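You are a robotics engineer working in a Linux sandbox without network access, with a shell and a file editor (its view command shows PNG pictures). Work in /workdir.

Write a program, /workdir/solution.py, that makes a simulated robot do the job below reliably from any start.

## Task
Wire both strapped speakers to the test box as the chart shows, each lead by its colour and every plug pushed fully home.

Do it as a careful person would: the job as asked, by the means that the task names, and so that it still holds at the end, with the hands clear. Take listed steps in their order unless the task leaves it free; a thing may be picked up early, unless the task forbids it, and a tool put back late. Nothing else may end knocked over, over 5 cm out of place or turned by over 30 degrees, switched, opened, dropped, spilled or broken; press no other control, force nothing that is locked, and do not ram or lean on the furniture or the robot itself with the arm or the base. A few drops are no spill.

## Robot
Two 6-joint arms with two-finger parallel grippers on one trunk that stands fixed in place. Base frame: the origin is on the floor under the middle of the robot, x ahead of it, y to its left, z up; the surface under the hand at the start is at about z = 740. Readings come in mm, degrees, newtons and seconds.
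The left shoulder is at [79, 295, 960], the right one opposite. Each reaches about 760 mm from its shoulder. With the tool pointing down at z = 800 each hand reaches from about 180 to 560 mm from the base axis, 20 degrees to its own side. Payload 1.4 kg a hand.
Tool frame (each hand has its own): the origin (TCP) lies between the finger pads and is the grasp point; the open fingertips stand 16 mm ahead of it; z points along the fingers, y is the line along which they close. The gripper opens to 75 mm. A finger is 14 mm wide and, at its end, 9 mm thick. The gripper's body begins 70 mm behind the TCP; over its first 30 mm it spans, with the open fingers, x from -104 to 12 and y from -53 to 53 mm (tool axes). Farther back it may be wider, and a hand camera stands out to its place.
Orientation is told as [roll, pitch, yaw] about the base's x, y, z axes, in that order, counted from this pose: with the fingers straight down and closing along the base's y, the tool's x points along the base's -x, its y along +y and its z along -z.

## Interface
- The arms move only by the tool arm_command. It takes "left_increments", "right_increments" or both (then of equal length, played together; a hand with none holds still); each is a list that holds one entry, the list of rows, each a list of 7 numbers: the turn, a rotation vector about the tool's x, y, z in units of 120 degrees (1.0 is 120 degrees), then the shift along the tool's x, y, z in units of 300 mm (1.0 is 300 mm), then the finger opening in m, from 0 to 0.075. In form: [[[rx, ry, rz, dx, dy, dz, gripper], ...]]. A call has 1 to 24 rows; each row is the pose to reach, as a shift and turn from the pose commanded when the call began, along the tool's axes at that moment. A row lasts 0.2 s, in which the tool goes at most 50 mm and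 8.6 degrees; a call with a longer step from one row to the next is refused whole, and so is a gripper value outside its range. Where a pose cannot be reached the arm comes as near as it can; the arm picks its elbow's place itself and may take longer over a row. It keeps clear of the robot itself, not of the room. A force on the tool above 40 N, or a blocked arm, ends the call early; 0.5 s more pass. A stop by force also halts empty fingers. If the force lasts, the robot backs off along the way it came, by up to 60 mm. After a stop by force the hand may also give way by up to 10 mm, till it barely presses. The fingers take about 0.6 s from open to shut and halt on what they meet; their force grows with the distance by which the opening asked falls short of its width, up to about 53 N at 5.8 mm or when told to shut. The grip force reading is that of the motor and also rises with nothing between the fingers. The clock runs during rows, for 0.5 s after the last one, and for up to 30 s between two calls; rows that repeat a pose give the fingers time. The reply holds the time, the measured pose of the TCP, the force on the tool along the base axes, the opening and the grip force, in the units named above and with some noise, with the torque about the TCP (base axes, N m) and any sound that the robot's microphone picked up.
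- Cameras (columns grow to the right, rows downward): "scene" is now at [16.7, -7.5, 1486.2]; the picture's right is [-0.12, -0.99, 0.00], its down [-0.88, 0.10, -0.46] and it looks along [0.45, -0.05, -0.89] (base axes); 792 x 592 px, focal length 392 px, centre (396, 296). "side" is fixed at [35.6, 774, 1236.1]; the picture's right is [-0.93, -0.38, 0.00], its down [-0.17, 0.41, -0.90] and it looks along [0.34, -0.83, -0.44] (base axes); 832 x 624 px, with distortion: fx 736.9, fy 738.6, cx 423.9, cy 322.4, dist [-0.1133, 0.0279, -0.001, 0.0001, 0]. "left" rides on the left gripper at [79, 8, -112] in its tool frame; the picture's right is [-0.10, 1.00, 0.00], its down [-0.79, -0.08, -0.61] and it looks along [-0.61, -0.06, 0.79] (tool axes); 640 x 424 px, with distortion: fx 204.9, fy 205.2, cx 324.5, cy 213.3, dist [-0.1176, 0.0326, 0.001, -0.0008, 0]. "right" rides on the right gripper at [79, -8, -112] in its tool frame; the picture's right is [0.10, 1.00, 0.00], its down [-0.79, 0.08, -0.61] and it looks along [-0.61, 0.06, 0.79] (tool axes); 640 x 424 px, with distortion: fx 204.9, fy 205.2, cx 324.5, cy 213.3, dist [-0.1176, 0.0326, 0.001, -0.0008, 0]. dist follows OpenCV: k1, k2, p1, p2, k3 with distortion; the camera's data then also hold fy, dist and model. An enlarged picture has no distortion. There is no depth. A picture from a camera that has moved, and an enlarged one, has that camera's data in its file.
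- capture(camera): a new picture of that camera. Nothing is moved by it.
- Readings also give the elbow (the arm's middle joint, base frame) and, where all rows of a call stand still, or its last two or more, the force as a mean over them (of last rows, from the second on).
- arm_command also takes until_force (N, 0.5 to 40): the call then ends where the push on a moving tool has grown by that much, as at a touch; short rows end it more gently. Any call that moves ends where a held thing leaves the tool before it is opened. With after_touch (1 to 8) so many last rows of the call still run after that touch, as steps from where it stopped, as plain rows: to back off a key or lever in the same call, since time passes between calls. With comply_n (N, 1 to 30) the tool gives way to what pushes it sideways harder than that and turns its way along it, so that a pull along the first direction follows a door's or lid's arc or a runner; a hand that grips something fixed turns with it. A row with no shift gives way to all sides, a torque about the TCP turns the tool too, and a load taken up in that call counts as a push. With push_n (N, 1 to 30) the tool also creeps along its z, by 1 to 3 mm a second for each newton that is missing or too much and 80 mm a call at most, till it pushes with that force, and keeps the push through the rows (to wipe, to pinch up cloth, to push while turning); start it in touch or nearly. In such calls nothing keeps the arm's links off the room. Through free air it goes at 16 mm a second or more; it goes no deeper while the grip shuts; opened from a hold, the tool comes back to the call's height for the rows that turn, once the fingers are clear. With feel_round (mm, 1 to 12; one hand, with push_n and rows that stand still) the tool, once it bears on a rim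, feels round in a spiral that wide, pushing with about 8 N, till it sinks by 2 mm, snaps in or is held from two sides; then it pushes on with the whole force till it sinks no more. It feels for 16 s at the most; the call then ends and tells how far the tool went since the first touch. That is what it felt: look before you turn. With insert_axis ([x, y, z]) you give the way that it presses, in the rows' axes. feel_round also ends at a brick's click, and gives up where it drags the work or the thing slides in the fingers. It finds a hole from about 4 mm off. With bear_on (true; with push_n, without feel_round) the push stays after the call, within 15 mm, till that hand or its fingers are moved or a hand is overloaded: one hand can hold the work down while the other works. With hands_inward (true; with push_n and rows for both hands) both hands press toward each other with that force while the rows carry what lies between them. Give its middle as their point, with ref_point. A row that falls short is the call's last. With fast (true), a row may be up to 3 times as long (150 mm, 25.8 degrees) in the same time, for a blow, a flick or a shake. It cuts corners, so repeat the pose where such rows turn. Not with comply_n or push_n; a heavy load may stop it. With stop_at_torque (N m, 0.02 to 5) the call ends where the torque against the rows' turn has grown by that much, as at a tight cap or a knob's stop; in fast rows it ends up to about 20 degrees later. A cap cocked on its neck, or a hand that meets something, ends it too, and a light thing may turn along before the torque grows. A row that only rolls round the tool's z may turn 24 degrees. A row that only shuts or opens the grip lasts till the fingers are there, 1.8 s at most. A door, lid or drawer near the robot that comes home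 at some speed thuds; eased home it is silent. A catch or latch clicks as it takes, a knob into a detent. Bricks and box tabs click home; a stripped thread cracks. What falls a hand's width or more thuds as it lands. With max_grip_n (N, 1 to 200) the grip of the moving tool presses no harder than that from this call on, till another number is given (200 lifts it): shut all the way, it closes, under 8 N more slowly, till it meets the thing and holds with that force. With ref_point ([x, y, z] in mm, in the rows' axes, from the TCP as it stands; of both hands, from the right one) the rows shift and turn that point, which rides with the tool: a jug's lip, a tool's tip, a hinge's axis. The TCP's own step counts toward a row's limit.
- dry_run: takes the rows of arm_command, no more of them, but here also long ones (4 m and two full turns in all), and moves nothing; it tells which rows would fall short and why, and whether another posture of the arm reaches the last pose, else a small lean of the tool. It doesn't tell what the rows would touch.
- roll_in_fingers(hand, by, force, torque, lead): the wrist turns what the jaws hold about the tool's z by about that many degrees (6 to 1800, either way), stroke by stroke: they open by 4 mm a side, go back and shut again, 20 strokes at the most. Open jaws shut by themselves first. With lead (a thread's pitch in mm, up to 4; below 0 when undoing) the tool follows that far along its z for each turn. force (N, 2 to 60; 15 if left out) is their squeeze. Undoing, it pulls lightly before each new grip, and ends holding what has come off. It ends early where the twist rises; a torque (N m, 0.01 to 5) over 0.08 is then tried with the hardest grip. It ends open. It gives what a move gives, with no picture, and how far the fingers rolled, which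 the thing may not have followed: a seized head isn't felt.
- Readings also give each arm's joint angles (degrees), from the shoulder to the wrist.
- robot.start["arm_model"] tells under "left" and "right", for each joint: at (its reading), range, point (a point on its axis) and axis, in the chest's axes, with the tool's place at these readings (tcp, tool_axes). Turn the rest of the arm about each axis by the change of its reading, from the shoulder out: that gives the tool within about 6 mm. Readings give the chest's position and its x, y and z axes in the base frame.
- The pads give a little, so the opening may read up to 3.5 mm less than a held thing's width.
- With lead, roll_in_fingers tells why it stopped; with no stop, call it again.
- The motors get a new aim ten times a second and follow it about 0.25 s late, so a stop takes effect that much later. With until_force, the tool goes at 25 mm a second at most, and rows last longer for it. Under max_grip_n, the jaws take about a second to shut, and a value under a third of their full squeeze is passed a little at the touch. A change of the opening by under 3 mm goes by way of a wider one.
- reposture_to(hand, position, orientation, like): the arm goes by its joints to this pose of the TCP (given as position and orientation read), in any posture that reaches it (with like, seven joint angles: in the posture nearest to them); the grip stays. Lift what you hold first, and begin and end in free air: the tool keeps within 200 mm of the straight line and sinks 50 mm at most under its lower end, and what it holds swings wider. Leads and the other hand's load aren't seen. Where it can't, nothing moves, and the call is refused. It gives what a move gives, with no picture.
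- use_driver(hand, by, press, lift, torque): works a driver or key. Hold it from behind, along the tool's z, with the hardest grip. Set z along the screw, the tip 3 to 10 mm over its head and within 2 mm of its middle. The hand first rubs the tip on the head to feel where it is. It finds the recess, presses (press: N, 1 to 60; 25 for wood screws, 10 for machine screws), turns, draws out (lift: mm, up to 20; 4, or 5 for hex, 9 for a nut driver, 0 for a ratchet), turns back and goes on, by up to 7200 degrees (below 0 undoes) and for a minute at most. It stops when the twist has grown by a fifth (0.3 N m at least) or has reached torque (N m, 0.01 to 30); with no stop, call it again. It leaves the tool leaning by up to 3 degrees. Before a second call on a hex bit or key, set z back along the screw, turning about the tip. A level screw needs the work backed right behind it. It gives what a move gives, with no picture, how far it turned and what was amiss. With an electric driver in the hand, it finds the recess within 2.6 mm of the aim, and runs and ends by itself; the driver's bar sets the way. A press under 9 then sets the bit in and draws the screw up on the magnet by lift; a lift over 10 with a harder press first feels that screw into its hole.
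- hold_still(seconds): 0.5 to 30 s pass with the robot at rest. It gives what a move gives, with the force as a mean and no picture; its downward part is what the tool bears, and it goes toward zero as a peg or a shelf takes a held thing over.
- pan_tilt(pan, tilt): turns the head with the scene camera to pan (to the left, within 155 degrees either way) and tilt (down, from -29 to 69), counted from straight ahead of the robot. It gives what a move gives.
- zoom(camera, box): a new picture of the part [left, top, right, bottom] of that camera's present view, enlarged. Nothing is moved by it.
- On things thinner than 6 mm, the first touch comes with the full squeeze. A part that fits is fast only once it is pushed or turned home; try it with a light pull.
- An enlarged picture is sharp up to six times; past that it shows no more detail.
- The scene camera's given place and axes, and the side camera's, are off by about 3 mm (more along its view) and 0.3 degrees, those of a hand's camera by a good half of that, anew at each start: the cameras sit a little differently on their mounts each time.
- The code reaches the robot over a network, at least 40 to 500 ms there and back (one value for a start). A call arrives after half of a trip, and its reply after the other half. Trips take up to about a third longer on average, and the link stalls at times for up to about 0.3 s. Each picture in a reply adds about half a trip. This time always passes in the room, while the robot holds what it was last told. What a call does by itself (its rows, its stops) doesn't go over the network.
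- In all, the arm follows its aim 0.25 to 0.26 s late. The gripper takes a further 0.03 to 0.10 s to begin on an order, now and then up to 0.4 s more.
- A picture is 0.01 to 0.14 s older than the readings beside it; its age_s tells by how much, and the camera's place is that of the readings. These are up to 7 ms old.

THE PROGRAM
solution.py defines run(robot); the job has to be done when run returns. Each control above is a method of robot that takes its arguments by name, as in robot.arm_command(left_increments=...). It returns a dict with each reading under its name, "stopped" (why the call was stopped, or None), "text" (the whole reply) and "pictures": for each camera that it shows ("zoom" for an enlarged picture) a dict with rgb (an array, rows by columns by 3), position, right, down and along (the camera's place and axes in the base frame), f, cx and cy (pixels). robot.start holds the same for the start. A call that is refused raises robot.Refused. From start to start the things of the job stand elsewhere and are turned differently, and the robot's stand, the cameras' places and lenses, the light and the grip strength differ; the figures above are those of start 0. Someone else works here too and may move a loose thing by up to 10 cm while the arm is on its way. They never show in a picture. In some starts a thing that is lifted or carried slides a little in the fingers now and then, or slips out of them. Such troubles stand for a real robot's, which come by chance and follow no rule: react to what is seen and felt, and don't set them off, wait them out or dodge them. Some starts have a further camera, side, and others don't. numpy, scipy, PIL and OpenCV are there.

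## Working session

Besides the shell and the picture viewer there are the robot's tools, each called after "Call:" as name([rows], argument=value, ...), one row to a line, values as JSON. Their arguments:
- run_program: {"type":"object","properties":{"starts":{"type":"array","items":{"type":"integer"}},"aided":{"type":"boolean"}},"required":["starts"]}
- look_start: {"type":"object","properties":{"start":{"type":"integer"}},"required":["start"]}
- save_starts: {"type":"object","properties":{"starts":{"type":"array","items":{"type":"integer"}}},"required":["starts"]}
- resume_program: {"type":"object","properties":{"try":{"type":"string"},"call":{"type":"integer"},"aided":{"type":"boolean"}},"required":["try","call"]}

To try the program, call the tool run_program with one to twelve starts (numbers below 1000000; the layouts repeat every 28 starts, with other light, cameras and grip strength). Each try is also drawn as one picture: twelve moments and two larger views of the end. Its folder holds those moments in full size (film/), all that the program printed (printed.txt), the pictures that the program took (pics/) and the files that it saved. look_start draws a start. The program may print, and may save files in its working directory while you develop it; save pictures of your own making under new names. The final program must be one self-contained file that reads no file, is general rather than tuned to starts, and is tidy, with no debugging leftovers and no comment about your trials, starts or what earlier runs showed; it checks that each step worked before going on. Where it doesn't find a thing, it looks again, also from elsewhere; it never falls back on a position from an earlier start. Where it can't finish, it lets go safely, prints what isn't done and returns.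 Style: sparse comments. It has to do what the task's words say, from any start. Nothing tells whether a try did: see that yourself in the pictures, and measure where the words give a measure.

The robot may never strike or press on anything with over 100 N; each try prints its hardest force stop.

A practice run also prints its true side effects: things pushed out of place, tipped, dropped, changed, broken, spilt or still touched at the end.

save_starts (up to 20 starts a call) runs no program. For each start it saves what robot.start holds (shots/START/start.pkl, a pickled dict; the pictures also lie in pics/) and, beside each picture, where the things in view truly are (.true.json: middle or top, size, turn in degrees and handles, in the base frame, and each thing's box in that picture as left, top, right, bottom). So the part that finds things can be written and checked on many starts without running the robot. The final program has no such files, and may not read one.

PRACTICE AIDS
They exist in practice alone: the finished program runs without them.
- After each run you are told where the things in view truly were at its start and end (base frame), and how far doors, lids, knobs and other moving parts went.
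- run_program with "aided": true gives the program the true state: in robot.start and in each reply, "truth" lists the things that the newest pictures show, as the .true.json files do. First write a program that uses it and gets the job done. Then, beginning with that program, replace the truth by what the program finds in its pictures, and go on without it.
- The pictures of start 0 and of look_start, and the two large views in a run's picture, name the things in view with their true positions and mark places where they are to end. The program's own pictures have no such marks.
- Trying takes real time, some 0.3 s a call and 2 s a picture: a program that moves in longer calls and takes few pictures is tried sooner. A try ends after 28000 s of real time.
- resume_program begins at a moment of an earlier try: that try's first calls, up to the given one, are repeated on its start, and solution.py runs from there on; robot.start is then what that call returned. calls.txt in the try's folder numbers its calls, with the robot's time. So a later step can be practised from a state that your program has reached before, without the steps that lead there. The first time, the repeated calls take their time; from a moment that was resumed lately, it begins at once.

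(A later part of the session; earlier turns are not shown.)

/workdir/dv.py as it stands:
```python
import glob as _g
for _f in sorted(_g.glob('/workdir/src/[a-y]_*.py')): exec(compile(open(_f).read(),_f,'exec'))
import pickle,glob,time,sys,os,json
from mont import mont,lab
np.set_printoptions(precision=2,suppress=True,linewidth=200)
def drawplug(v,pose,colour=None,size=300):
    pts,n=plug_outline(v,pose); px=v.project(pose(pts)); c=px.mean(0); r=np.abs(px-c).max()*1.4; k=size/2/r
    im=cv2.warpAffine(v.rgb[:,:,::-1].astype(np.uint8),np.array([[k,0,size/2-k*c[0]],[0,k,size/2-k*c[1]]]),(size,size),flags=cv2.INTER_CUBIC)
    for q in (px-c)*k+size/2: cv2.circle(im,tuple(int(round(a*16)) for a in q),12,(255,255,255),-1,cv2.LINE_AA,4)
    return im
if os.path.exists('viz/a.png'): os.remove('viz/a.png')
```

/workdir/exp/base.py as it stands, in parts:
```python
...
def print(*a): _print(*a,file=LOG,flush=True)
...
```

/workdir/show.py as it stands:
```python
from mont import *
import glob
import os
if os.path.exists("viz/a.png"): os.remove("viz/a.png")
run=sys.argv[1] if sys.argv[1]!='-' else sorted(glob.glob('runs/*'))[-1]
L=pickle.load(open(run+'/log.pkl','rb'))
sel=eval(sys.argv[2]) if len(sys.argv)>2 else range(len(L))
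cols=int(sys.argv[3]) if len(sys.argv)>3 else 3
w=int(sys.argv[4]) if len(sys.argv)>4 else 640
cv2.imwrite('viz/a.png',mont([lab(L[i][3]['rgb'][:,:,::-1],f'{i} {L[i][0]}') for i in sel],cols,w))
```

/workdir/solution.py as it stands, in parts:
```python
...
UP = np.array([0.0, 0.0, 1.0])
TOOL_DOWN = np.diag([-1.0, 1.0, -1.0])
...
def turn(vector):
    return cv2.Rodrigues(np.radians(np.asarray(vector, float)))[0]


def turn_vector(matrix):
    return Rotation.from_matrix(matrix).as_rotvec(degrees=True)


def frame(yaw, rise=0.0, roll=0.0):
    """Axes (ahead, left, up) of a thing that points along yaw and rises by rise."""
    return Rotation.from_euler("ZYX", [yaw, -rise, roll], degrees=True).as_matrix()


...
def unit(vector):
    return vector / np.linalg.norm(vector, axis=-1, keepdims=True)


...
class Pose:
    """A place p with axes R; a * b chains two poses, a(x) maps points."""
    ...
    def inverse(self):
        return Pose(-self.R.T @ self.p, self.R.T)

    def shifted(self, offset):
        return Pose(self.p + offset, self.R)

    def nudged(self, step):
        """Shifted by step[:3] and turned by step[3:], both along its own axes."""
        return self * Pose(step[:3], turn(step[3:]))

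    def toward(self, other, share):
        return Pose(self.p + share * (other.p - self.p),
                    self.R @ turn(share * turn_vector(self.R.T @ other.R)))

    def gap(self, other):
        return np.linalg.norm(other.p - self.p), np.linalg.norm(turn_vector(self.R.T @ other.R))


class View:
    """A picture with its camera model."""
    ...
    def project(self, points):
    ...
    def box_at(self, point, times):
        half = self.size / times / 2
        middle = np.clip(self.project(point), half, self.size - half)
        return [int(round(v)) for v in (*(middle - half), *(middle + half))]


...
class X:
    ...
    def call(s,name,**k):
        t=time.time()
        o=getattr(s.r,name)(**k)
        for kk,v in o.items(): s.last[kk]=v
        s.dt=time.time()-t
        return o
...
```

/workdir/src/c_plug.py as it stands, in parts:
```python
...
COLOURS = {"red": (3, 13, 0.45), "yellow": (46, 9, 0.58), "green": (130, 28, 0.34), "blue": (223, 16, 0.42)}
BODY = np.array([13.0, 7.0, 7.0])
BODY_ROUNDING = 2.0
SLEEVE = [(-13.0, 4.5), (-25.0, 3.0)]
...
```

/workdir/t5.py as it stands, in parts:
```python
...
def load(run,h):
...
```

View /workdir/start0/pics/000_scene.png

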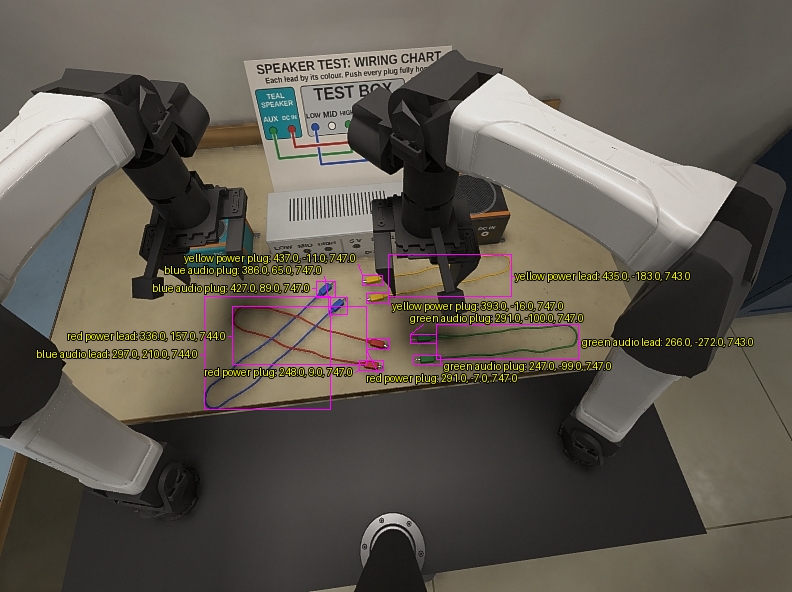

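View /workdir/start0/pics/000_side.png

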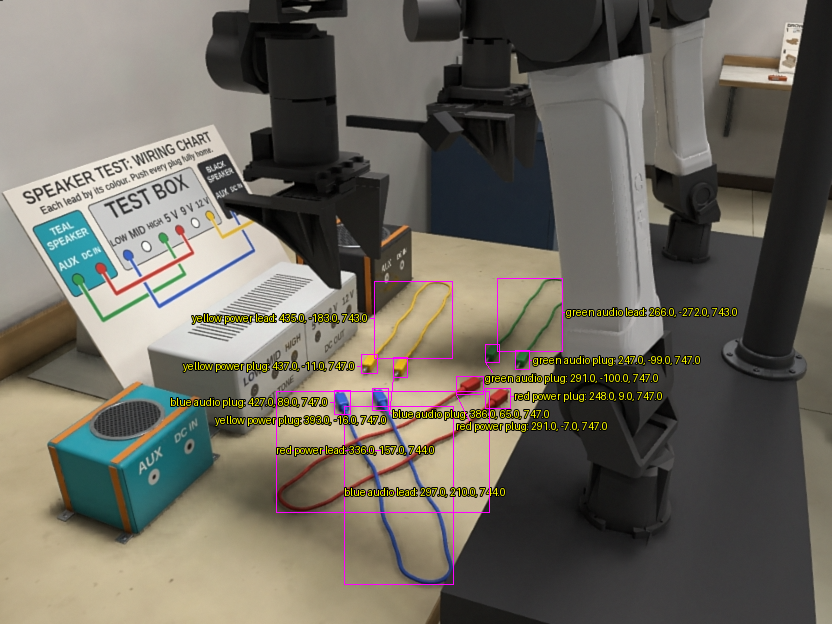

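```bash
cd /workdir && python show.py runs/007_start0 "range(4,13)" 3 520; cat t8.py t5.py; ls runs/007_start0; python -c "
import pickle
s=pickle.load(open('shots/0/start.pkl','rb'))
print(s['arm_model'])
print([k for k in s])
"; cat shots/0/pics/000_scene.true.json | head -c 2500
```

```text
exec(open('dv.py').read())
L=pickle.load(open('runs/007_start0/log.pkl','rb'))
cases=[(1,'blue',(429.7,79.6,746.4),-49),(1,'blue',(388,53,745.4),-46),(3,'blue',(429.6,79.6,746.8),-49),(3,'blue',(388,51.7,745.7),-45),(4,'blue',(427.6,82.1,748),-50),(5,'blue',(382.8,69.6,746.8),-48),(5,'yellow',(392.7,-17.1,743.7),97),(7,'blue',(382.8,69.6,746.8),-48)]
C=[(View(L[i][3]),c,Pose(p,frame(y))) for i,c,p,y in cases]
def ev(show=False):
    out=[];ims=[]
    for v,c,p in C:
        q,sh=fit_plug(v,c,p,p,[30,30,30,15,15,15],2.5); q,sh=fit_plug(v,c,q,p,[30,30,30,15,15,15],1.5)
        pts,n=plug_outline(v,q); o=outline_edges(v,c,v.project(q(pts)),n,3.)
        out.append(np.nanmean(np.minimum(abs(o),1.5)))
        if show: print(q.p,Rotation.from_matrix(q.R).as_euler('ZYX',degrees=True),sh,out[-1]); ims.append(drawplug(v,q,size=480))
    if show: cv2.imwrite('viz/a.png',mont(ims,4))
    return np.mean(out)
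best=(9,)
for l in (12,13,14,15):
    row=[]
    for r in (2,2.5,3,3.5):
        BODY[0]=l; BODY_ROUNDING=r; SLEEVE=[(-l,4.8),(l-38,3.0)]; PLUG_PARTS=plug_parts(); e=ev(); row.append(e); best=min(best,(e,l,r))
    print(l,np.array(row))
_,l,r=best
BODY[0]=l; BODY_ROUNDING=r; SLEEVE=[(-l,4.8),(l-38,3.0)]; PLUG_PARTS=plug_parts(); ev(True)
exec(open('src/a_geom.py').read());exec(open('src/b_bench.py').read())
import pickle,glob,time,sys,os
sys.path.insert(0,'exp'); from base import Kin,rot_of
np.set_printoptions(precision=2,suppress=True,linewidth=200)
def load(run,h):
    fn=f'{run}/obs_{h}.pkl'
    L=pickle.load(open(run+'/log.pkl','rb')); st=pickle.load(open(run+'/start.pkl','rb')); p,R,al=pickle.load(open(run+'/bench.pkl','rb'))
    b=Bench(Pose(p,R),al); K=Kin(st['arm_model'][h],np.array(st['chest position'])); O=[]
    for l in L:
        if l[1]!=h: continue
        v=View(l[3]); T=Pose(l[4][h+'_position'],rot_of(l[4][h+'_orientation']))
        q=K.ik(T.p,T.R,np.array(l[4][h+'_joint angles'])[[0,1,3,4,5,6]])[0]
        m=match_sockets(v,b,32)
        O.append((l[0],v,T,T.inverse()*v.pose,q,m))
    return b,K,O
def fit(b,K,O,mode):
    def camera(x,o):
        _,v,T,M,q,m=o
        p,R,P,A=K.fk(q); dq=x[:6].copy()
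        if mode>=1:
            g=np.array([np.cross(P[5]+R[:,2]*60-P[i],-UP)@A[i] for i in range(6)])/np.array([300,300,300,100,100,100])
            dq+=x[15:21]*g
        p2,R2,_,_=K.fk(q+dq)
        return (T*(Pose(p,R).inverse()*Pose(p2,R2))*M).nudged(x[6:12])
    def res(x):
        r=[]
        for o in O:
            o[1].pose=camera(x,o)
            for i,px,_ in o[5]: r+=list((o[1].project(b.socket(i)+x[12:15])-px)/.3)
        return np.r_[r,x/np.r_[[2]*6,[1.7]*3,[.2]*3,[3]*3,[1]*6]]
    s=least_squares(res,np.zeros(21),loss='cauchy',f_scale=3)
    r=res(s.x)[:-21]*.3
    return s.x,r,camera
if __name__=='__main__':
  for run in sorted(glob.glob('runs/008*')):
    for h in ('left','right'):
        b,K,O=load(run,h)
        print(run,h,[len(o[5]) for o in O])
        for mode in (0,1):
            x,r,cam=fit(b,K,O,mode); print(' ',x[:6],x[6:12],x[12:15],x[15:] if mode else '','med',np.median(abs(r)).round(2),'p90',np.percentile(abs(r),90).round(2),'bad',int((abs(r)>3).sum()))
        k=0;s=[]
        for o in O:
            n=len(o[5]); 
            if n: s.append(o[0][-1]+str(r[k:k+2*n].reshape(-1,2).mean(0).round(1)))
            k+=2*n
        print('   ',' '.join(s[:16]))
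calls.txt
film
film.png
log.pkl
log.txt
pics
printed.txt
solution.py
{'left': {'at': [14.87, 11.56, 0.0, 87.65, 80.24, 89.81, 14.79], 'range': [[-148.0, 173.0], [-88.0, 118.0], [0.0, 0.0], [2.0, 175.0], [-88.0, 88.0], [2.0, 178.0], [-118.0, 118.0]], 'point': [[60.0, 300.0, -40.9], [79.3, 294.8, 0.0], [79.3, 294.8, 0.0], [130.5, 281.3, 258.6], [373.5, 216.7, 278.6], [412.4, 206.4, 205.0], [374.5, 216.4, 169.3]], 'axis': [[0.0, 0.0, -1.0], [0.2567, 0.9665, 0.0], [0.0, 0.0, 0.0], [0.2567, 0.9665, 0.0], [0.2567, 0.9665, 0.0], [0.9665, -0.2566, 0.0094], [-0.0083, 0.0055, 1.0]], 'slides': [False, False, False, False, False, False, False], 'tcp': [331.6, 215.7, 38.0], 'tool_axes': [[-1.0, 0.0014, -0.0083], [0.0015, 1.0, -0.0055], [0.0083, -0.0055, -1.0]]}, 'right': {'at': [42.35, 14.1, 0.0, 78.06, 87.27, 90.38, 42.05], 'range': [[-148.0, 173.0], [-88.0, 118.0], [0.0, 0.0], [2.0, 175.0], [-88.0, 88.0], [2.0, 178.0], [-118.0, 118.0]], 'point': [[60.0, -300.0, -40.9], [74.8, -286.5, 0.0], [74.8, -286.5, 0.0], [122.3, -243.2, 256.0], [304.9, -76.7, 306.8], [334.6, -49.6, 233.2], [305.9, -76.2, 197.5]], 'axis': [[0.0, 0.0, 1.0], [-0.6737, 0.739, 0.0], [0.0, 0.0, 0.0], [-0.6737, 0.739, 0.0], [-0.6737, 0.739, 0.0], [-0.7389, -0.6737, -0.0099], [0.0119, 0.0017, -0.9999]], 'slides': [False, False, False, False, False, False, False], 'tcp': [263.4, -76.2, 66.0], 'tool_axes': [[-0.9999, -0.0052, -0.0119], [-0.0052, 1.0, 0.0017], [0.0119, 0.0017, -0.9999]]}}
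['stopped', 'text', 'time_s', 'left_position', 'left_orientation', 'left_ft_force', 'left_ft_torque', 'left_width', 'left_gripper_force', 'left_joint angles', 'left_elbow', 'right_position', 'right_orientation', 'right_ft_force', 'right_ft_torque', 'right_width', 'right_gripper_force', 'right_joint angles', 'right_elbow', 'chest position', 'chest axes', 'head pan, tilt', 'pictures', 'arm_model']
{"time_s": 0.0, "things": [{"name": "green audio lead", "centre": [266.0, -272.0, 743.0], "corners": [[291.0, -124.0, 747.0], [247.0, -123.0, 747.0], [249.0, -404.0, 742.0], [281.0, -407.0, 742.0]], "top_z": 747.0, "box": [436, 324, 578, 359]}, {"name": "green audio plug", "centre": [247.0, -99.0, 747.0], "size": [14.0, 14.0, 52.0], "yaw": -56.0, "tilt": 90, "foot_top_z": [740.0, 754.0], "box": [413, 355, 440, 364]}, {"name": "green audio plug", "centre": [291.0, -100.0, 747.0], "size": [14.0, 14.0, 52.0], "yaw": -56.0, "tilt": 90, "foot_top_z": [740.0, 754.0], "box": [410, 334, 436, 343]}, {"name": "blue audio lead", "centre": [297.0, 210.0, 744.0], "corners": [[228.0, 324.0, 742.0], [202.0, 305.0, 742.0], [370.0, 83.0, 748.0], [411.0, 107.0, 747.0]], "top_z": 749.0, "box": [204, 296, 330, 409]}, {"name": "blue audio plug", "centre": [386.0, 65.0, 747.0], "size": [14.0, 14.0, 52.0], "yaw": -49.0, "tilt": 88, "foot_top_z": [739.0, 756.0], "box": [328, 297, 347, 314]}, {"name": "blue audio plug", "centre": [427.0, 89.0, 747.0], "size": [14.0, 14.0, 52.0], "yaw": 110.0, "tilt": 90, "foot_top_z": [740.0, 754.0], "box": [316, 281, 335, 297]}, {"name": "red power lead", "centre": [336.0, 157.0, 744.0], "corners": [[372.0, 281.0, 742.0], [254.0, 29.0, 747.0], [299.0, 13.0, 747.0], [407.0, 267.0, 742.0]], "top_z": 747.0, "box": [232, 306, 366, 364]}, {"name": "red power plug", "centre":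 [248.0, 9.0, 747.0], "size": [14.0, 14.0, 48.0], "yaw": -59.0, "tilt": 90, "foot_top_z": [740.0, 754.0], "box": [359, 360, 383, 370]}, {"name": "red power plug", "centre": [291.0, -7.0, 747.0], "size": [14.0, 14.0, 48.0], "yaw": 173.0, "tilt": 90, "foot_top_z": [740.0, 754.0], "box": [366, 338, 389, 349]}, {"name": "yellow power lead", "centre": [435.0, -183.0, 743.0], "corners": [[440.0, -33.0, 747.0], [396.0, -38.0, 747.0], [436.0, -315.0, 742.0], [467.0, -314.0, 742.0]], "top_z": 747.0, "box": [388, 254, 511, 296]}, {"name": "yellow power plug", "centre": [393.0, -16.0, 747.0], "size": [14.0, 14.0, 48.0], "yaw": 111.0, "tilt": 90, "foot_top_z": [740.0, 754.0], "box": [366, 293, 388, 303]}, {"name": "yellow power plug", "centre": [437.0, -11.0, 747.0], "size": [14.0, 14.0, 48.0], "yaw": 142.0, "tilt": 90, "foot_top_z": [740.0, 754.0], "box": [362, 275, 382, 285]}]}
```

View /workdir/viz/a.png

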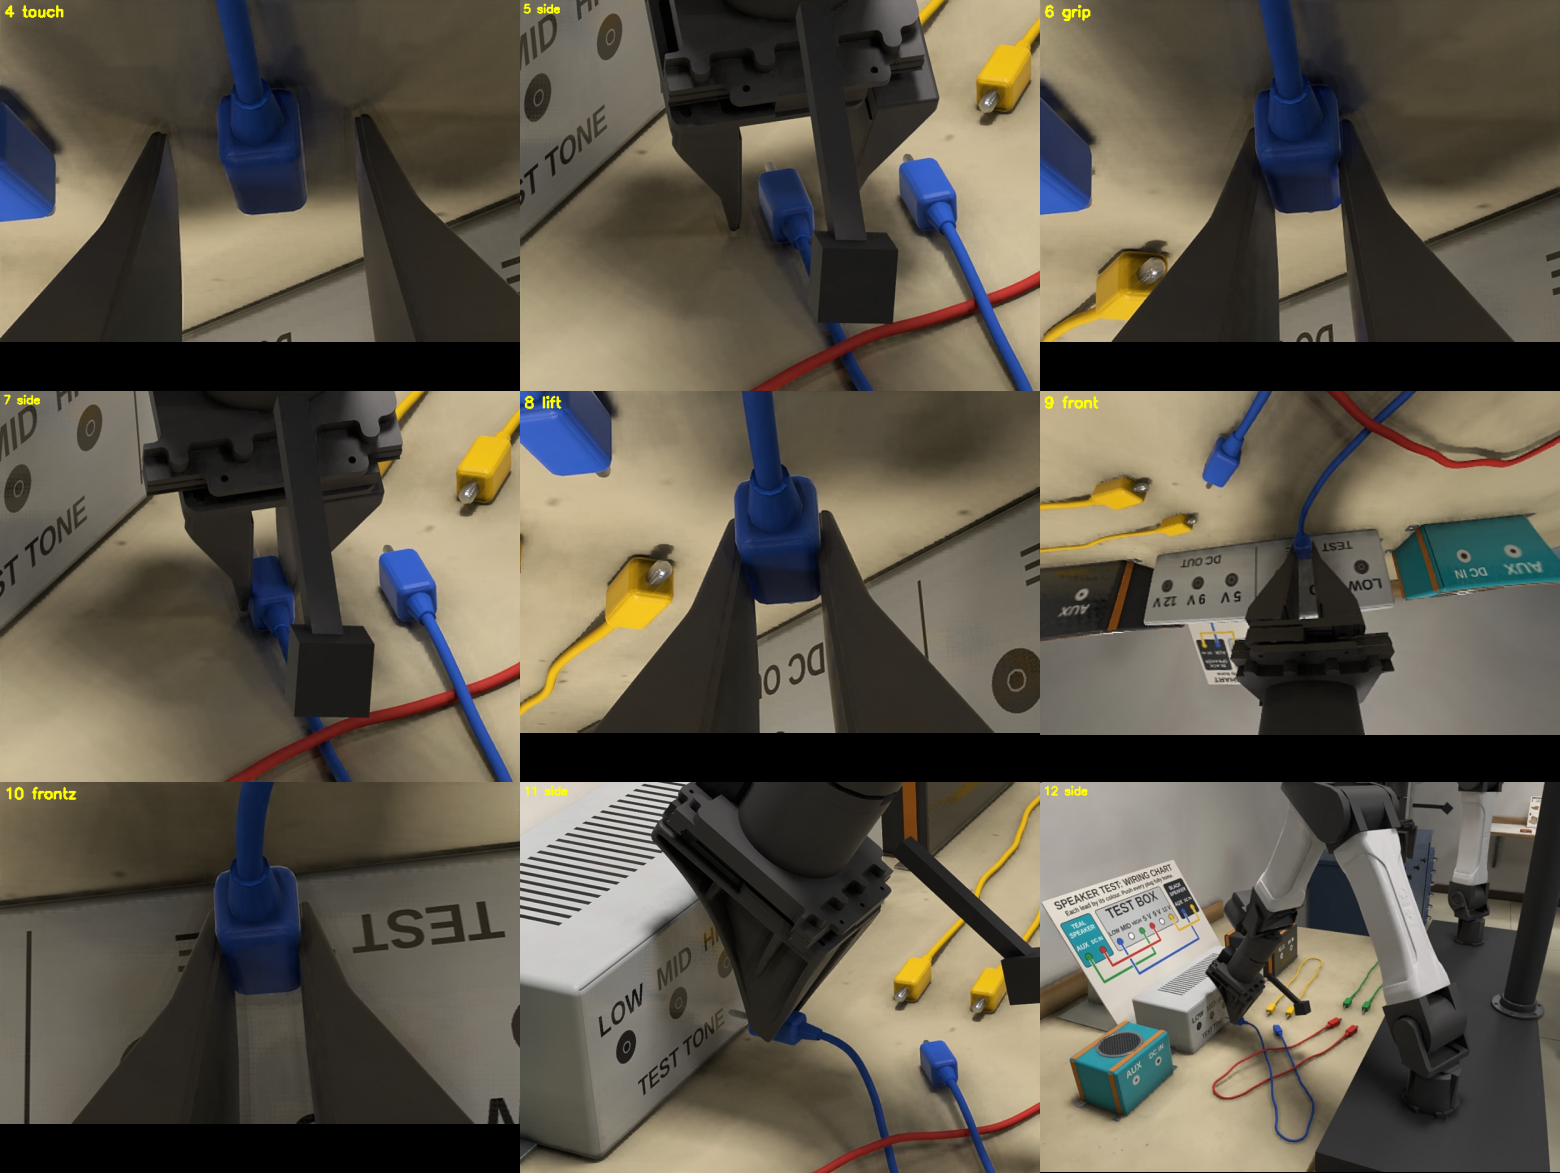

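```bash
cd /workdir && python t5.py 2>&1 | grep -v "^    " | cut -c1-260; cat exp/e5.py; head -c 1500 runs/008_start4/log.txt; cat runs/007_start0/calls.txt | head -8
```

```text
runs/008_start0 left [4, 5, 6, 6, 5, 6, 5, 5, 6, 6, 5, 5, 5, 5, 3, 4, 5, 7, 4, 2, 3, 4, 4, 2]
  [-0.25  1.32  0.11  0.9  -0.48 -0.79] [ 0.01  1.55 -1.61  0.04 -0.26 -0.13] [-8.31 -6.7  -6.31]  med 0.43 p90 1.54 bad 3
  [-0.58  0.19 -0.17  1.4  -0.48 -1.05] [-0.46  0.66 -0.37 -0.05 -0.23 -0.07] [-6.11 -5.01 -3.46] [-0.    0.52 -0.06  0.34  0.33  0.  ] med 0.45 p90 1.26 bad 3
runs/008_start0 right [3, 3, 4, 3, 3, 4, 5, 5, 4, 2, 6, 6, 5, 4, 6, 6, 2, 7, 2, 2, 2, 3, 3, 4]
  [-0.76  1.    0.69 -0.09 -2.26  2.24] [ 0.83  6.6  -3.53  0.14  0.11  0.11] [-6.33 -2.45 -2.52]  med 0.39 p90 1.17 bad 2
  [-0.92 -0.73  0.37  0.95 -2.4   2.03] [ 2.18  5.92 -3.97  0.3   0.08  0.03] [-6.17 -1.98  3.92] [-0.    0.64 -0.09 -0.14 -0.5  -0.  ] med 0.35 p90 1.16 bad 2
runs/008_start4 left [4, 5, 5, 5, 5, 5, 4, 4, 5, 5, 5, 4, 4, 6, 4, 5, 2, 3, 3, 2, 4, 5, 2, 2]
  [-0.48  1.13 -0.12  0.7  -1.81  1.48] [-0.77  1.68 -0.61  0.1   0.16  0.13] [-5.39 -5.62 -3.9 ]  med 0.49 p90 1.19 bad 1
  [-0.88  0.65 -0.62  1.02 -1.91  1.12] [-1.01  1.08 -0.24  0.04  0.16  0.12] [-2.59 -3.71 -1.56] [-0.    0.28 -0.04  0.37 -0.15  0.  ] med 0.49 p90 1.1 bad 1
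runs/008_start4 right [8, 4, 5, 5, 4, 4, 4, 5, 6, 2, 6, 7, 8, 7, 6, 6, 5, 6, 2, 3, 3, 3, 3, 3]
  [-0.38  0.99  1.07 -1.2  -1.8   1.27] [-1.22  4.71  0.81  0.32  0.    0.07] [-3.95  2.44 -5.87]  med 0.38 p90 1.58 bad 5
  [-0.6  -2.36  1.12  0.79 -2.    1.06] [ 1.99  1.13  2.01  0.38 -0.15 -0.17] [-4.88  3.67  3.94] [-0.    1.15 -0.79  0.23  0.5  -0.  ] med 0.3 p90 1.43 bad 6
runs/008_start7 left [3, 3, 6, 5, 5, 6, 6, 6, 6, 6, 6, 7, 5, 6, 4, 7, 3, 2, 1, 0, 5, 4, 3, 3]
  [-0.77  1.61 -0.23 -1.76 -0.17 -2.3 ] [-1.19  2.13 -1.   -0.09 -0.14 -0.03] [ 4.94 -2.03 -6.82]  med 0.49 p90 1.48 bad 3
  [-0.42 -0.31 -0.09 -1.35 -0.45 -2.39] [-2.05 -1.91  0.52 -0.17  0.08  0.18] [ 1.88 -4.47 -3.63] [ 0.    0.48  0.15  0.13  0.07 -0.  ] med 0.5 p90 1.28 bad 2
runs/008_start7 right [3, 7, 3, 5, 4, 4, 6, 6, 7, 5, 5, 7, 7, 7, 7, 7, 6, 5, 2, 3, 4, 5, 4, 5]
  [-0.05  0.76  0.47 -0.48 -0.63  1.55] [ 1.63  4.14 -1.29 -0.2  -0.09 -0.11] [-6.71 -0.75 -1.1 ]  med 0.35 p90 1.08 bad 1
  [-0.26 -2.13  0.87  0.86 -0.52  1.27] [ 3.4   4.   -1.25  0.05 -0.07 -0.14] [-6.79 -0.99  6.93] [-0.    1.2  -0.69 -0.02  0.28  0.  ] med 0.3 p90 0.93 bad 1
def run(robot):
    x=X(robot); rng=np.random.default_rng(1)
    pickle.dump({k:v for k,v in robot.start.items() if k!='pictures'},open('start.pkl','wb'))
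    def go(h,P,R):
        p0,Q=x.cmd[h]; A=Pose(p0,Q); B=Pose(P,R); d,a=A.gap(B); n=int(max(d/900,a/160))+1
        for i in range(n):
            C=A.toward(B,(i+1)/n); x.call('arm_command',**{h+'_increments':[x.rows(h,C.p,C.R,g=0.0,hold=0)]})
    try:
        go('left',[250,450,1020],tool(0,0)); go('right',[250,-450,1020],tool(0,0))
        x.call('pan_tilt',pan=0,tilt=60)
        s=x.pic('s','scene')
        a=x.pic('all','scene',boxof(s,[[150,430,740],[150,-430,740],[700,0,800]]))
        b=find_bench(View(a))
        vs=[View(x.pic('d','scene',View(s).box_at(b.pose([0,y,0]),s['f'] and 2000/s['f']))) for y in (0,250,-270)]
        b=refine_bench(b,vs); pickle.dump((b.pose.p,b.pose.R,b.along),open('bench.pkl','wb'))
        for h,sg in (('left',1),('right',-1)):
            K=Kin(robot.start['arm_model'][h],np.array(robot.start['chest position']))
            n=0; go(h,[350,sg*300,950],tool(0,30))
            while n<16:
                P=np.array([b.pose.p[0]-rng.uniform(70,170),sg*rng.uniform(-80,330),rng.uniform(810,890)]); yaw=rng.uniform(-25,25) if n<10 else -sg*rng.uniform(25,70)
                if n>=10: P[0]=min(P[0],b.pose.p[0]-120)
                R=tool(yaw,rng.uniform(20,42))
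                if K.ik(P,R)[1]>1: continue
                n+=1; go(h,P,R); x.pic(h,h)
                if n in (3,8):
                    for d in ([0,30,0],[0,-30,0],[0,0,30],[0,0,-20]):
                        go(h,P+d,R); go(h,P,R); x.pic(h+'b',h)
            go(h,[300,sg*300,980],tool(0,20)); go(h,[250,sg*450,1020],tool(0,0))
    finally: x.save()
pic s (592, 792, 3) 340.6 396.0 296.0 1.4s
pic all (592, 792, 3) 656.4 397.0 263.2 0.9s
pic d (592, 792, 3) 1996.5 498.6 545.1 1.5s
pic d (592, 792, 3) 1996.5 1067.1 545.1 0.8s
pic d (592, 792, 3) 1996.5 -122.7 539.2 0.7s
pic left (424, 640, 3) 204.9 324.5 213.3 1.1s
pic left (424, 640, 3) 204.9 324.5 213.3 0.8s
pic left (424, 640, 3) 204.9 324.5 213.3 0.9s
pic leftb (424, 640, 3) 204.9 324.5 213.3 1.0s
pic leftb (424, 640, 3) 204.9 324.5 213.3 0.9s
pic leftb (424, 640, 3) 204.9 324.5 213.3 0.9s
pic leftb (424, 640, 3) 204.9 324.5 213.3 1.0s
pic left (424, 640, 3) 204.9 324.5 213.3 1.1s
pic left (424, 640, 3) 204.9 324.5 213.3 0.9s
pic left (424, 640, 3) 204.9 324.5 213.3 1.1s
pic left (424, 640, 3) 204.9 324.5 213.3 0.9s
pic left (424, 640, 3) 204.9 324.5 213.3 0.8s
pic leftb (424, 640, 3) 204.9 324.5 213.3 0.9s
pic leftb (424, 640, 3) 204.9 324.5 213.3 0.9s
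pic leftb (424, 640, 3) 204.9 324.5 213.3 0.9s
pic leftb (424, 640, 3) 204.9 324.5 213.3 1.0s
pic left (424, 640, 3) 204.9 324.5 213.3 0.9s
pic left (424, 640, 3) 204.9 324.5 213.3 0.8s
pic left (424, 640, 3) 204.9 324.5 213.3 1.3s
pic left (424, 640, 3) 204.9 324.5 213.3 0.9s
pic left (424, 640, 3) 204.9 324.5 213.3 1.0s
pic left (424, 640, 3) 204.9 324.5 213.3 1.0s
pic left (424, 640, 3) 204.9 324.5 213.3 0.9s
pic left (424, 640, 3) 204.9 324.5 213.3 0.9s
pic right (424, 640, 3) 204.9 324.5 213.3 1.1s
pic right (424, 640, 3) 204.9 324.5 213.3 0.8s
pic right (424, 640, 3) 204.9 324.5 213.3 1.0s
pic rightb (424, 640, 3) 1 2.7 s arm_command
2 5.5 s arm_command
3 6.5 s arm_command
4 6.8 s capture
5 7.3 s zoom
6 8.5 s arm_command
7 9.6 s arm_command
8 9.9 s capture
```

```bash
cd /workdir && ls runs/007_start0/pics | head -40; cat runs/007_start0/pics/005*.json; df -h . | tail -1; du -sh runs; cat runs/007_start0/log.txt | cut -c1-220 | head -40; cat exp/reach.py
```

```text
000_left.json
000_left.png
000_right.json
000_right.png
000_scene.json
000_scene.png
000_side.json
000_side.png
005_left.json
005_left.png
006_zoom.json
006_zoom.png
009_left.json
009_left.png
010_zoom.json
010_zoom.png
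018_zoom.json
018_zoom.png
020_zoom.json
020_zoom.png
022_zoom.json
022_zoom.png
023_zoom.json
023_zoom.png
025_zoom.json
025_zoom.png
030_left.json
030_left.png
031_zoom.json
031_zoom.png
032_zoom.json
032_zoom.png
033_side.json
033_side.png
{"position": [345.4, 199.7, 871.2], "right": [0.8175, 0.5733, 0.0549], "down": [0.1288, -0.2749, 0.9528], "along": [0.5614, -0.7718, -0.2986], "f": 204.9, "cx": 324.5, "cy": 213.3, "fy": 205.2, "dist": [-0.1176, 0.0326, 0.001, -0.0008, 0], "model": "radial", "age_s": 0.052}/dev/vda        252G  2.1G   80G   3% /
459M	runs
left t 5.5 p [424.6  96.7 830.6] err [2.8 1.4 6.2] rerr [ 0.  -0.6  1.1] F [1.9, 0.7, 4.3] w 34.2 q [26.1, 21.9, 0.0, 118.8, 6.0, 77.4, -19.1] None [] 1.1s
left t 6.5 p [421.3  95.  824. ] err [2.4 1.2 5.9] rerr [-0.  -0.6  0.7] F [0.1, 0.7, 2.9] w 34.2 q [26.2, 22.8, 0.0, 119.1, 5.6, 76.3, -20.2] None [] 0.7s
pic h (424, 640, 3) 204.9 324.5 213.3 0.9s
pic hz (422, 640, 3) 549.5 334.2 482.0 0.7s
[ 0.08012149 -6.57034259  0.        ]
left t 8.5 p [422.8  89.1 789.5] err [1.  0.4 5.1] rerr [-0.4 -0.6 -0.1] F [0.8, 1.2, 2.7] w 34.2 q [26.9, 28.3, 0.0, 121.0, -2.8, 76.9, -19.2] None [] 0.7s
left t 9.6 p [419.9  90.2 782.2] err [-1.   1.9  3. ] rerr [-0.2 -0.2  0. ] F [-3.5, 4.4, 0.3] w 34.2 q [27.1, 29.4, 0.0, 121.0, -2.8, 77.2, -19.0] None [] 0.5s
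pic h (424, 640, 3) 204.9 324.5 213.3 0.9s
pic hz (422, 640, 3) 571.7 323.9 355.3 0.8s
[-0.12187835 -6.64180354  0.        ]
left t 11.6 p [421.1  88.8 764.9] err [0.2 0.5 4.5] rerr [-0.2 -0.2 -0.1] F [-0.2, 1.1, 3.5] w 34.2 q [27.2, 32.6, 0.0, 121.1, -6.0, 77.1, -19.0] None [] 0.5s
left t 12.6 p [420.9  88.6 760.1] err [0.  0.3 4.7] rerr [-0.2 -0.1 -0.2] F [-0.4, 1.2, 1.7] w 34.2 q [27.2, 33.5, 0.0, 121.1, -6.9, 77.2, -19.0] None [] 0.6s
left t 13.7 p [421.4  88.5 758.7] err [0.5 0.2 8.3] rerr [-0.2 -0.1 -0.1] F [-1.8, 1.8, 6.8] w 34.2 q [27.2, 33.8, 0.0, 121.1, -7.1, 77.2, -19.0] None [] 0.5s
left t 14.7 p [421.4  88.5 758.5] err [ 0.5  0.2 11.1] rerr [-0.2 -0.1 -0.1] F [-3.3, 3.3, 8.2] w 34.2 q [27.2, 33.8, 0.0, 121.1, -7.2, 77.2, -19.0] None [] 0.5s
left t 15.7 p [421.4  88.5 758.2] err [ 0.5  0.2 13.8] rerr [-0.2 -0.1 -0.1] F [-4.2, 3.3, 10.7] w 34.2 q [27.2, 33.8, 0.0, 121.1, -7.2, 77.2, -19.0] None [] 0.6s
left t 16.8 p [421.2  88.2 758.3] err [ 0.3 -0.1 16.9] rerr [-0.2 -0.1 -0.1] F [-5.7, 4.1, 14.2] w 34.2 q [27.2, 33.9, 0.0, 121.1, -7.3, 77.2, -19.0] None [] 0.6s
pic touch (422, 640, 3) 1001.1 322.0 285.7 0.9s
pic side (627, 832, 3) 4367.4 914.1 -142.9 1.1s
left t 19.8 p [423.4  86.  758.1] err [ 2.5 -2.3 16.7] rerr [-1.  -0.5 -0.3] F [-4.6, 2.2, 12.6] w 12.9 q [27.1, 34.2, 0.0, 121.1, -8.4, 76.6, -18.9] None [] 1.5s
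time_s: 19.8
left_position: [423.4, 86.0, 758.1]
left_orientation: [-0.5, -35.4, -49.9]
left_ft_force: [-4.6, 2.2, 12.6]
left_mean force: [-4.36, 2.98, 11.74]
left_ft_torque: [0.12, 0.18, -0.03]
left_width: 12.9
left_gripper_force: 52.9
left_joint angles: [27.1, 34.2, 0.0, 121.1, -8.4, 76.6, -18.9]
left_elbow: [208.1, 221.5, 1179.1]
right_position: [245.9, -449.4, 1020.2]
right_orientation: [-0.3, 0.5, -0.4]
right_ft_force: [-2.6, 2.0, -2.7]
right_mean force: [-2.31, 2.54, -2.21]
right_ft_torque: [-0.07, 0.07, -0.05]
right_width: 74.9
right_gripper_force: 0.0
right_joint angles: [-32.7, 1.2, 0.0, 94.3, 84.7, 90.5, -32.4]
right_elbow: [82.3, -315.3, 1223.1]
left joints allow a turn about the tool's z of: [100.0, -140.0]
chest position: [-0.2, -0.0, 959.9]
from base import *
d=pickle.load(open('../shots/0/start.pkl','rb'))
K=Kin(d['arm_model']['left'],np.array(d['chest position']))
for tilt in (0,15,25,35,45,55):
    print('tilt',tilt)
    for x in (450,500,550,600):
        s=''
        for y in range(350,-351,-25):
            q,e=K.ik(np.array([x,y,775.]),tool(0,tilt))
            s+='#' if e<1 else '.'
        print(x,s[:14],s[14],s[15:])
```

```bash
cd /workdir && sed -i 's/^BODY = np.array(\[13.0, 7.0, 7.0\])/BODY = np.array([14.0, 7.0, 7.0])/; s/^BODY_ROUNDING = 2.0/BODY_ROUNDING = 3.0/; s/^SLEEVE = .*/SLEEVE = [(-14.0, 4.8), (-24.0, 3.0)]/' src/c_plug.py
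cat > src/d_arm.py <<'EOF'
# ---------------------------------------------------------------- arms

JOINTS = [0, 1, 3, 4, 5, 6]
STICTION = np.array([0.3, 0.95, 0.85, 0.6, 0.5, 0.5])
# How far the readings may be off: joint zeros, joint play, the wrist's seat, the base, sag.
ZEROS, PLAY, SEAT, BASE, SAG = slice(0, 6), slice(6, 12), slice(12, 18), slice(18, 21), slice(21, 23)
ERROR_SIZES = np.r_[[0.7, 1.5, 1.2, 1.8, 1.8, 1.8], [0.12, 0.08, 0.08, 0.15, 0.25, 0.25],
                    [2.5] * 3, [0.25] * 3, [5.0] * 3, [0.6, 0.4]]


class Blocked(Exception):
    """A move couldn't be made as planned."""


def tool(yaw, tilt):
    """Axes of a hand that faces yaw, its fingers raised by tilt from straight down."""
    return frame(yaw, tilt) @ TOOL_DOWN


class Chain:
    """Kinematics of one arm."""

    def __init__(self, model, chest):
        self.home = np.array(model["at"])[JOINTS]
        self.limits = np.array(model["range"])[JOINTS].T
        self.points = chest(np.array(model["point"])[JOINTS])
        self.axes = unit(np.array(model["axis"], float)[JOINTS]) @ chest.R.T
        self.tip = chest * Pose(model["tcp"], Rotation.from_matrix(np.array(model["tool_axes"]).T).as_matrix())

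    def links(self, q):
        pose, points, axes = Pose(), [], []
        for point, axis, angle in zip(self.points, self.axes, q - self.home):
            points.append(pose(point))
            axes.append(pose.R @ axis)
            swing = turn(axis * angle)
            pose = pose * Pose(point - swing @ point, swing)
        return pose * self.tip, np.array(points), np.array(axes)

    def forward(self, q, errors=None):
        pose, points, axes = self.links(q)
        if errors is not None:
            bent = q + errors[ZEROS] + errors[PLAY]
            bent[1:3] += errors[SAG] * (np.cross(UP, points[5] - points[1:3]) * axes[1:3]).sum(1) / 300
            pose = self.links(bent)[0].nudged(errors[SEAT]).shifted(errors[BASE])
        return pose, np.r_[np.cross(axes, pose.p - points).T, 200 * axes.T]

    def solve(self, target, q, errors=None, margin=0.0):
        """Joint angles for a pose, and by how many mm they miss it."""
        for _ in range(40):
            pose, slopes = self.forward(q, errors)
            miss = np.r_[target.p - pose.p, 200 * np.radians(turn_vector(target.R @ pose.R.T))]
            step = np.degrees(np.linalg.solve(slopes.T @ slopes + 30 * np.eye(6), slopes.T @ miss))
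            before = q
            q = np.clip(q + step * 25 / max(25, np.abs(step).max()),
                        self.limits[0] + margin, self.limits[1] - margin)
            if np.abs(q - before).max() < 0.003:
                break
        return q, np.linalg.norm(miss)


class Arm:
    """One arm, moved in true poses: what its camera sees corrects its readings."""

    def __init__(self, robot, side):
        self.robot, self.side = robot, side
        self.sign = 1 if side == "left" else -1
        start = robot.start
        self.chain = Chain(start["arm_model"][side], Pose(start["chest position"], np.array(start["chest axes"]).T))
        self.errors, self.doubt = np.zeros(len(ERROR_SIZES)), np.diag(ERROR_SIZES ** 2)
        self.read(start)
        self.aim, self.q_seen, self.opening = self.reading, self.q, min(self.width, 75.0)
        self.lens = View(start["pictures"][side]) if side in start["pictures"] else self.picture()
        self.mount = self.reading.inverse() * self.lens.pose

    def read(self, reply):
        turned = Rotation.from_euler("xyz", reply[self.side + "_orientation"], degrees=True).as_matrix()
        self.reading = Pose(reply[self.side + "_position"], turned @ TOOL_DOWN)
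        self.q = self.chain.solve(self.reading, np.array(reply[self.side + "_joint angles"], float)[JOINTS])[0]
        self.width = reply[self.side + "_width"]
        self.force = np.array(reply[self.side + "_ft_force"], float)

    @property
    def pose(self):
        return self.chain.forward(self.q, self.errors)[0]

    def reaches(self, *poses):
        q = self.chain.home
        for pose in poses:
            q, miss = self.chain.solve(pose, q, self.errors, margin=3.0)
            if miss > 1.0 or q[2] > 165:
                return False
        return True

    def command(self, aims, **options):
        """Send the tool through these commanded poses in one call."""
        steps = [self.aim.inverse() * aim for aim in aims]
        rows = [[*map(float, turn_vector(s.R) / 120), *map(float, s.p / 300), self.opening / 1000] for s in steps]
        reply = self.robot.arm_command(**{self.side + "_increments": [rows]}, **options)
        self.read(reply)
        self.aim = self.reading if reply["stopped"] else aims[-1]
        note_move(self, reply, options)  #dev
        return reply

    def go(self, *targets, pace=30.0):
        """Move in straight lines, pace mm a row, leading each joint by its friction."""
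        pose, q, aims = self.pose, self.q, [self.aim]
        lead = self.chain.solve(self.aim, q)[0] - q
        for target in targets:
            distance, angle = pose.gap(target)
            count = int(max(distance / pace, angle / 5.5)) + 1
            for k in range(1, count + 1):
                before = q
                q, miss = self.chain.solve(pose.toward(target, k / count), q, self.errors)
                lead = np.clip(lead + 15 * (q - before), np.minimum(-STICTION, lead), np.maximum(STICTION, lead))
                last, aim = aims[-1], self.chain.forward(q + lead)[0]
                parts = int(max(np.divide(last.gap(aim), (48.0, 8.3)))) + 1
                aims += [last.toward(aim, (i + 1) / parts) for i in range(parts)]
            pose = target
        for first in range(1, len(aims), 24):
            reply = self.command(aims[first:first + 24])
            if reply["stopped"]:
                raise Blocked(f"the {self.side} arm was stopped: {reply['stopped']}")

    def settle(self, target, within=0.7, tries=3):
        for _ in range(tries):
            distance, angle = self.pose.gap(target)
            if distance < within and angle < within:
                break
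            self.go(target)

    def grip(self, opening):
        self.opening = opening
        self.command([self.aim] * 3)

    def picture(self, box=None):
        if box is None:
            reply = self.robot.capture(camera=self.side)
        else:
            reply = self.robot.zoom(camera=self.side, box=box)
        self.read(reply)
        return View(reply["pictures"][self.side if box is None else "zoom"])

    def look(self, point=None, times=1.0):
        """A picture from the hand, enlarged about a point if one is given, with its true pose."""
        self.lens.pose = self.pose * self.mount
        view = self.picture(None if point is None else self.lens.box_at(point, times))
        view.pose = self.pose * self.mount
        return view

    def learn(self, view, points, pixels, noise):
        """Update the arm's errors from known points seen in its newest picture (a Kalman step)."""
        keep = np.ones(len(self.errors))
        keep[PLAY] = np.exp(-np.abs(self.q - self.q_seen) / 3)
        expected = self.errors * keep
        doubt = self.doubt * np.outer(keep, keep) + np.diag((1 - keep ** 2) * ERROR_SIZES ** 2)
        root = np.linalg.cholesky(doubt)

        def misses(step):
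            view.pose = self.chain.forward(self.q, expected + root @ step)[0] * self.mount
            miss = (view.project(points) - pixels) / np.reshape(noise, (-1, 1))
            return np.r_[(miss / (1 + (miss ** 2).sum(1, keepdims=True) / 9) ** 0.25).ravel(), step]

        fit = least_squares(misses, np.zeros(len(expected)), method="lm", max_nfev=600)
        self.errors, self.q_seen = expected + root @ fit.x, self.q
        self.doubt = root @ np.linalg.inv(fit.jac.T @ fit.jac) @ root.T
        view.pose = self.pose * self.mount
        note("learn", len(points), "cost %.1f" % (2 * fit.cost), "step %.1f" % (fit.x @ fit.x), np.abs(view.project(points) - pixels).max().round(2), self.errors.round(1))  #dev


EOF
cat > src/z_dev.py <<'EOF'


# ---- dev only
import pickle, os, sys, time, traceback
np.set_printoptions(precision=2, suppress=True, linewidth=250)
_LOG = open('log.txt', 'w') if os.path.exists('.link') else sys.stdout
_REC = None
def note(*a):
    print('[%d p%d]' % (len(_REC.log), _REC.pics) if _REC else '', *a, file=_LOG, flush=True)
def pstr(P):
    return '%s ypr%s' % (P.p.round(1), (Rotation.from_matrix(P.R).as_euler('ZYX', degrees=True) * [1, -1, 1]).round(1))
def note_move(arm, reply, options):
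    lag = arm.chain.solve(arm.aim, arm.q)[0] - arm.q
    _REC.moves.append((len(_REC.log), arm.side, arm.q, lag, arm.force, reply[arm.side + '_ft_torque'], arm.chain.forward(arm.q)[1]))
    P = arm.pose
    extra = [l for l in reply['text'].split('\n') if not l.startswith(('left', 'right', 'chest', 'time_s', 'head', 'truth'))]
    note('  mv', arm.side[0], pstr(Pose(P.p, P.R @ TOOL_DOWN)), 'lag', lag, 'F', arm.force, 'w', arm.width, reply['stopped'] or '', options or '', ' | '.join(extra)[:400])
def _strip(o):
    o = dict(o)
    o['pictures'] = {k: {a: b for a, b in p.items() if a != 'rgb'} for k, p in o.get('pictures', {}).items()}
    return o
class Recorder:
    def __init__(s, robot):
        s.r = robot; s.start = robot.start; s.Refused = robot.Refused; s.log = []; s.pics = 0; s.moves = []; s.last = robot.start
    def __getattr__(s, name):
        def f(**k):
            try:
                o = getattr(s.r, name)(**k)
            except s.Refused as e:
                s.log.append((name, k, str(e))); note('REFUSED', name, e); raise
            s.log.append((name, k, _strip(o))); s.pics += len(o.get('pictures', {})); s.last = o
            return o
        return f
_run = run
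def run(robot):
    global _REC
    _REC = Recorder(robot); t = time.time(); c = time.process_time()
    try:
        globals().get('experiment', _run)(_REC)
    except Exception:
        note(traceback.format_exc()); print('CRASH', traceback.format_exc()[-300:])
    finally:
        note('END real %.0f cpu %.0f sim %s' % (time.time() - t, time.process_time() - c, _REC.last.get('time_s')))
        if os.path.exists('.link'): pickle.dump((_strip(robot.start), _REC.log, _REC.moves), open('rec.pkl', 'wb'))
EOF
cat > build.py <<'EOF'
import sys,glob
mode=sys.argv[1]
t=''.join(open(f).read() for f in sorted(glob.glob('/workdir/src/[a-y]_*.py')))
if mode=='final':
    t=''.join(l for l in t.splitlines(True) if not l.rstrip().endswith('#dev')).rstrip()+'\n'
else:
    t+=open('/workdir/src/z_dev.py').read()
    if mode!='dev': t+=open(f'/workdir/exp/{mode}.py').read()
compile(t,'s','exec')
open('/workdir/solution.py','w').write(t); print(len(t.splitlines()),'lines')
EOF
cat > src/y_run.py <<'EOF'
def run(robot):
    pass
EOF
cat t7.py; cat t4.py | head -30
```

```text
exec(open('dv.py').read())
for f in sorted(glob.glob('runs/004_*/log.pkl')):
    L=pickle.load(open(f,'rb')); t=time.time(); v=View(L[1][3]); b=find_bench(v); s=f.split('start')[1].split('/')[0]
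    T=[t for t in L[1][4]['truth'] if 'plug' in t['name']]; out=[]; t=time.time()
    for col in COLOURS:
        for sc,p in lying_plugs(v,col,np.arange(150,b.pose.p[0]),np.arange(-450.,450)):
            q,sh=fit_plug(v,col,p,p,[3,3,.1,.1,.1,15],2.5)
            tt=min((x for x in T if col in x['name']),key=lambda x:np.linalg.norm(x['centre']-q.p))
            out.append(f"{col[0]}{sc:.2f}/{sh:.2f}:{heading(q.R[:,0]):.0f},{np.linalg.norm(tt['centre']-q.p):.0f}")
    print(s,' '.join(out),round(time.time()-t,1))
L=pickle.load(open('runs/007_start0/log.pkl','rb')); ims=[]
for i in (1,3,4,5):
    v=View(L[i][3])
    for col,c,yw in (('blue',(427,85),-50),('blue',(386,61),-50),('yellow',(393,-16),85)):
        R=lying_plugs(v,col,np.arange(-20.,20)+c[0],np.arange(-20.,20)+c[1],range(yw-30,yw+31,10))
        if R:
            p=R[0][1]; q,sh=fit_plug(v,col,p,p,[5,5,5,5,5,15],2.5); print(i,col,round(R[0][0],2),q.p,Rotation.from_matrix(q.R).as_euler('ZYX',degrees=True),sh); ims.append(lab(drawplug(v,q,size=400),i))
cv2.imwrite('viz/a.png',mont(ims,5))
exec(open('src/a_geom.py').read());exec(open('src/b_bench.py').read())
import pickle,glob,time
np.set_printoptions(precision=1,suppress=True,linewidth=200)
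for f in sorted(glob.glob('runs/004_*/log.pkl')):
    L=pickle.load(open(f,'rb')); t=time.time()
    b=find_bench(View(L[1][3]))
    if b is None: print(f,None); continue
    c=refine_bench(b,[View(L[i][3]) for i in (3,2,4)])
    print(f[9:16],b.pose.p,c.pose.p,round(heading(c.pose.R[:,0]),2),b.along[[0,1,8,9]],c.along[[0,1,8,9]],round(time.time()-t,1))
L=pickle.load(open('runs/003_start0/log.pkl','rb'))
b=find_bench(View(L[1][3])); print(b.pose.p,b.along)
for l in L[4:]+pickle.load(open('runs/007_start0/log.pkl','rb')):
    if l[1] in('left','right'):
        v=View(l[3]); t=time.time(); m=match_sockets(v,b,25)
        print(l[0],[(int(i),(px-v.project(b.socket(i))).round(1).tolist(),round(float(r),2)) for i,px,r in m],round(time.time()-t,1))
```

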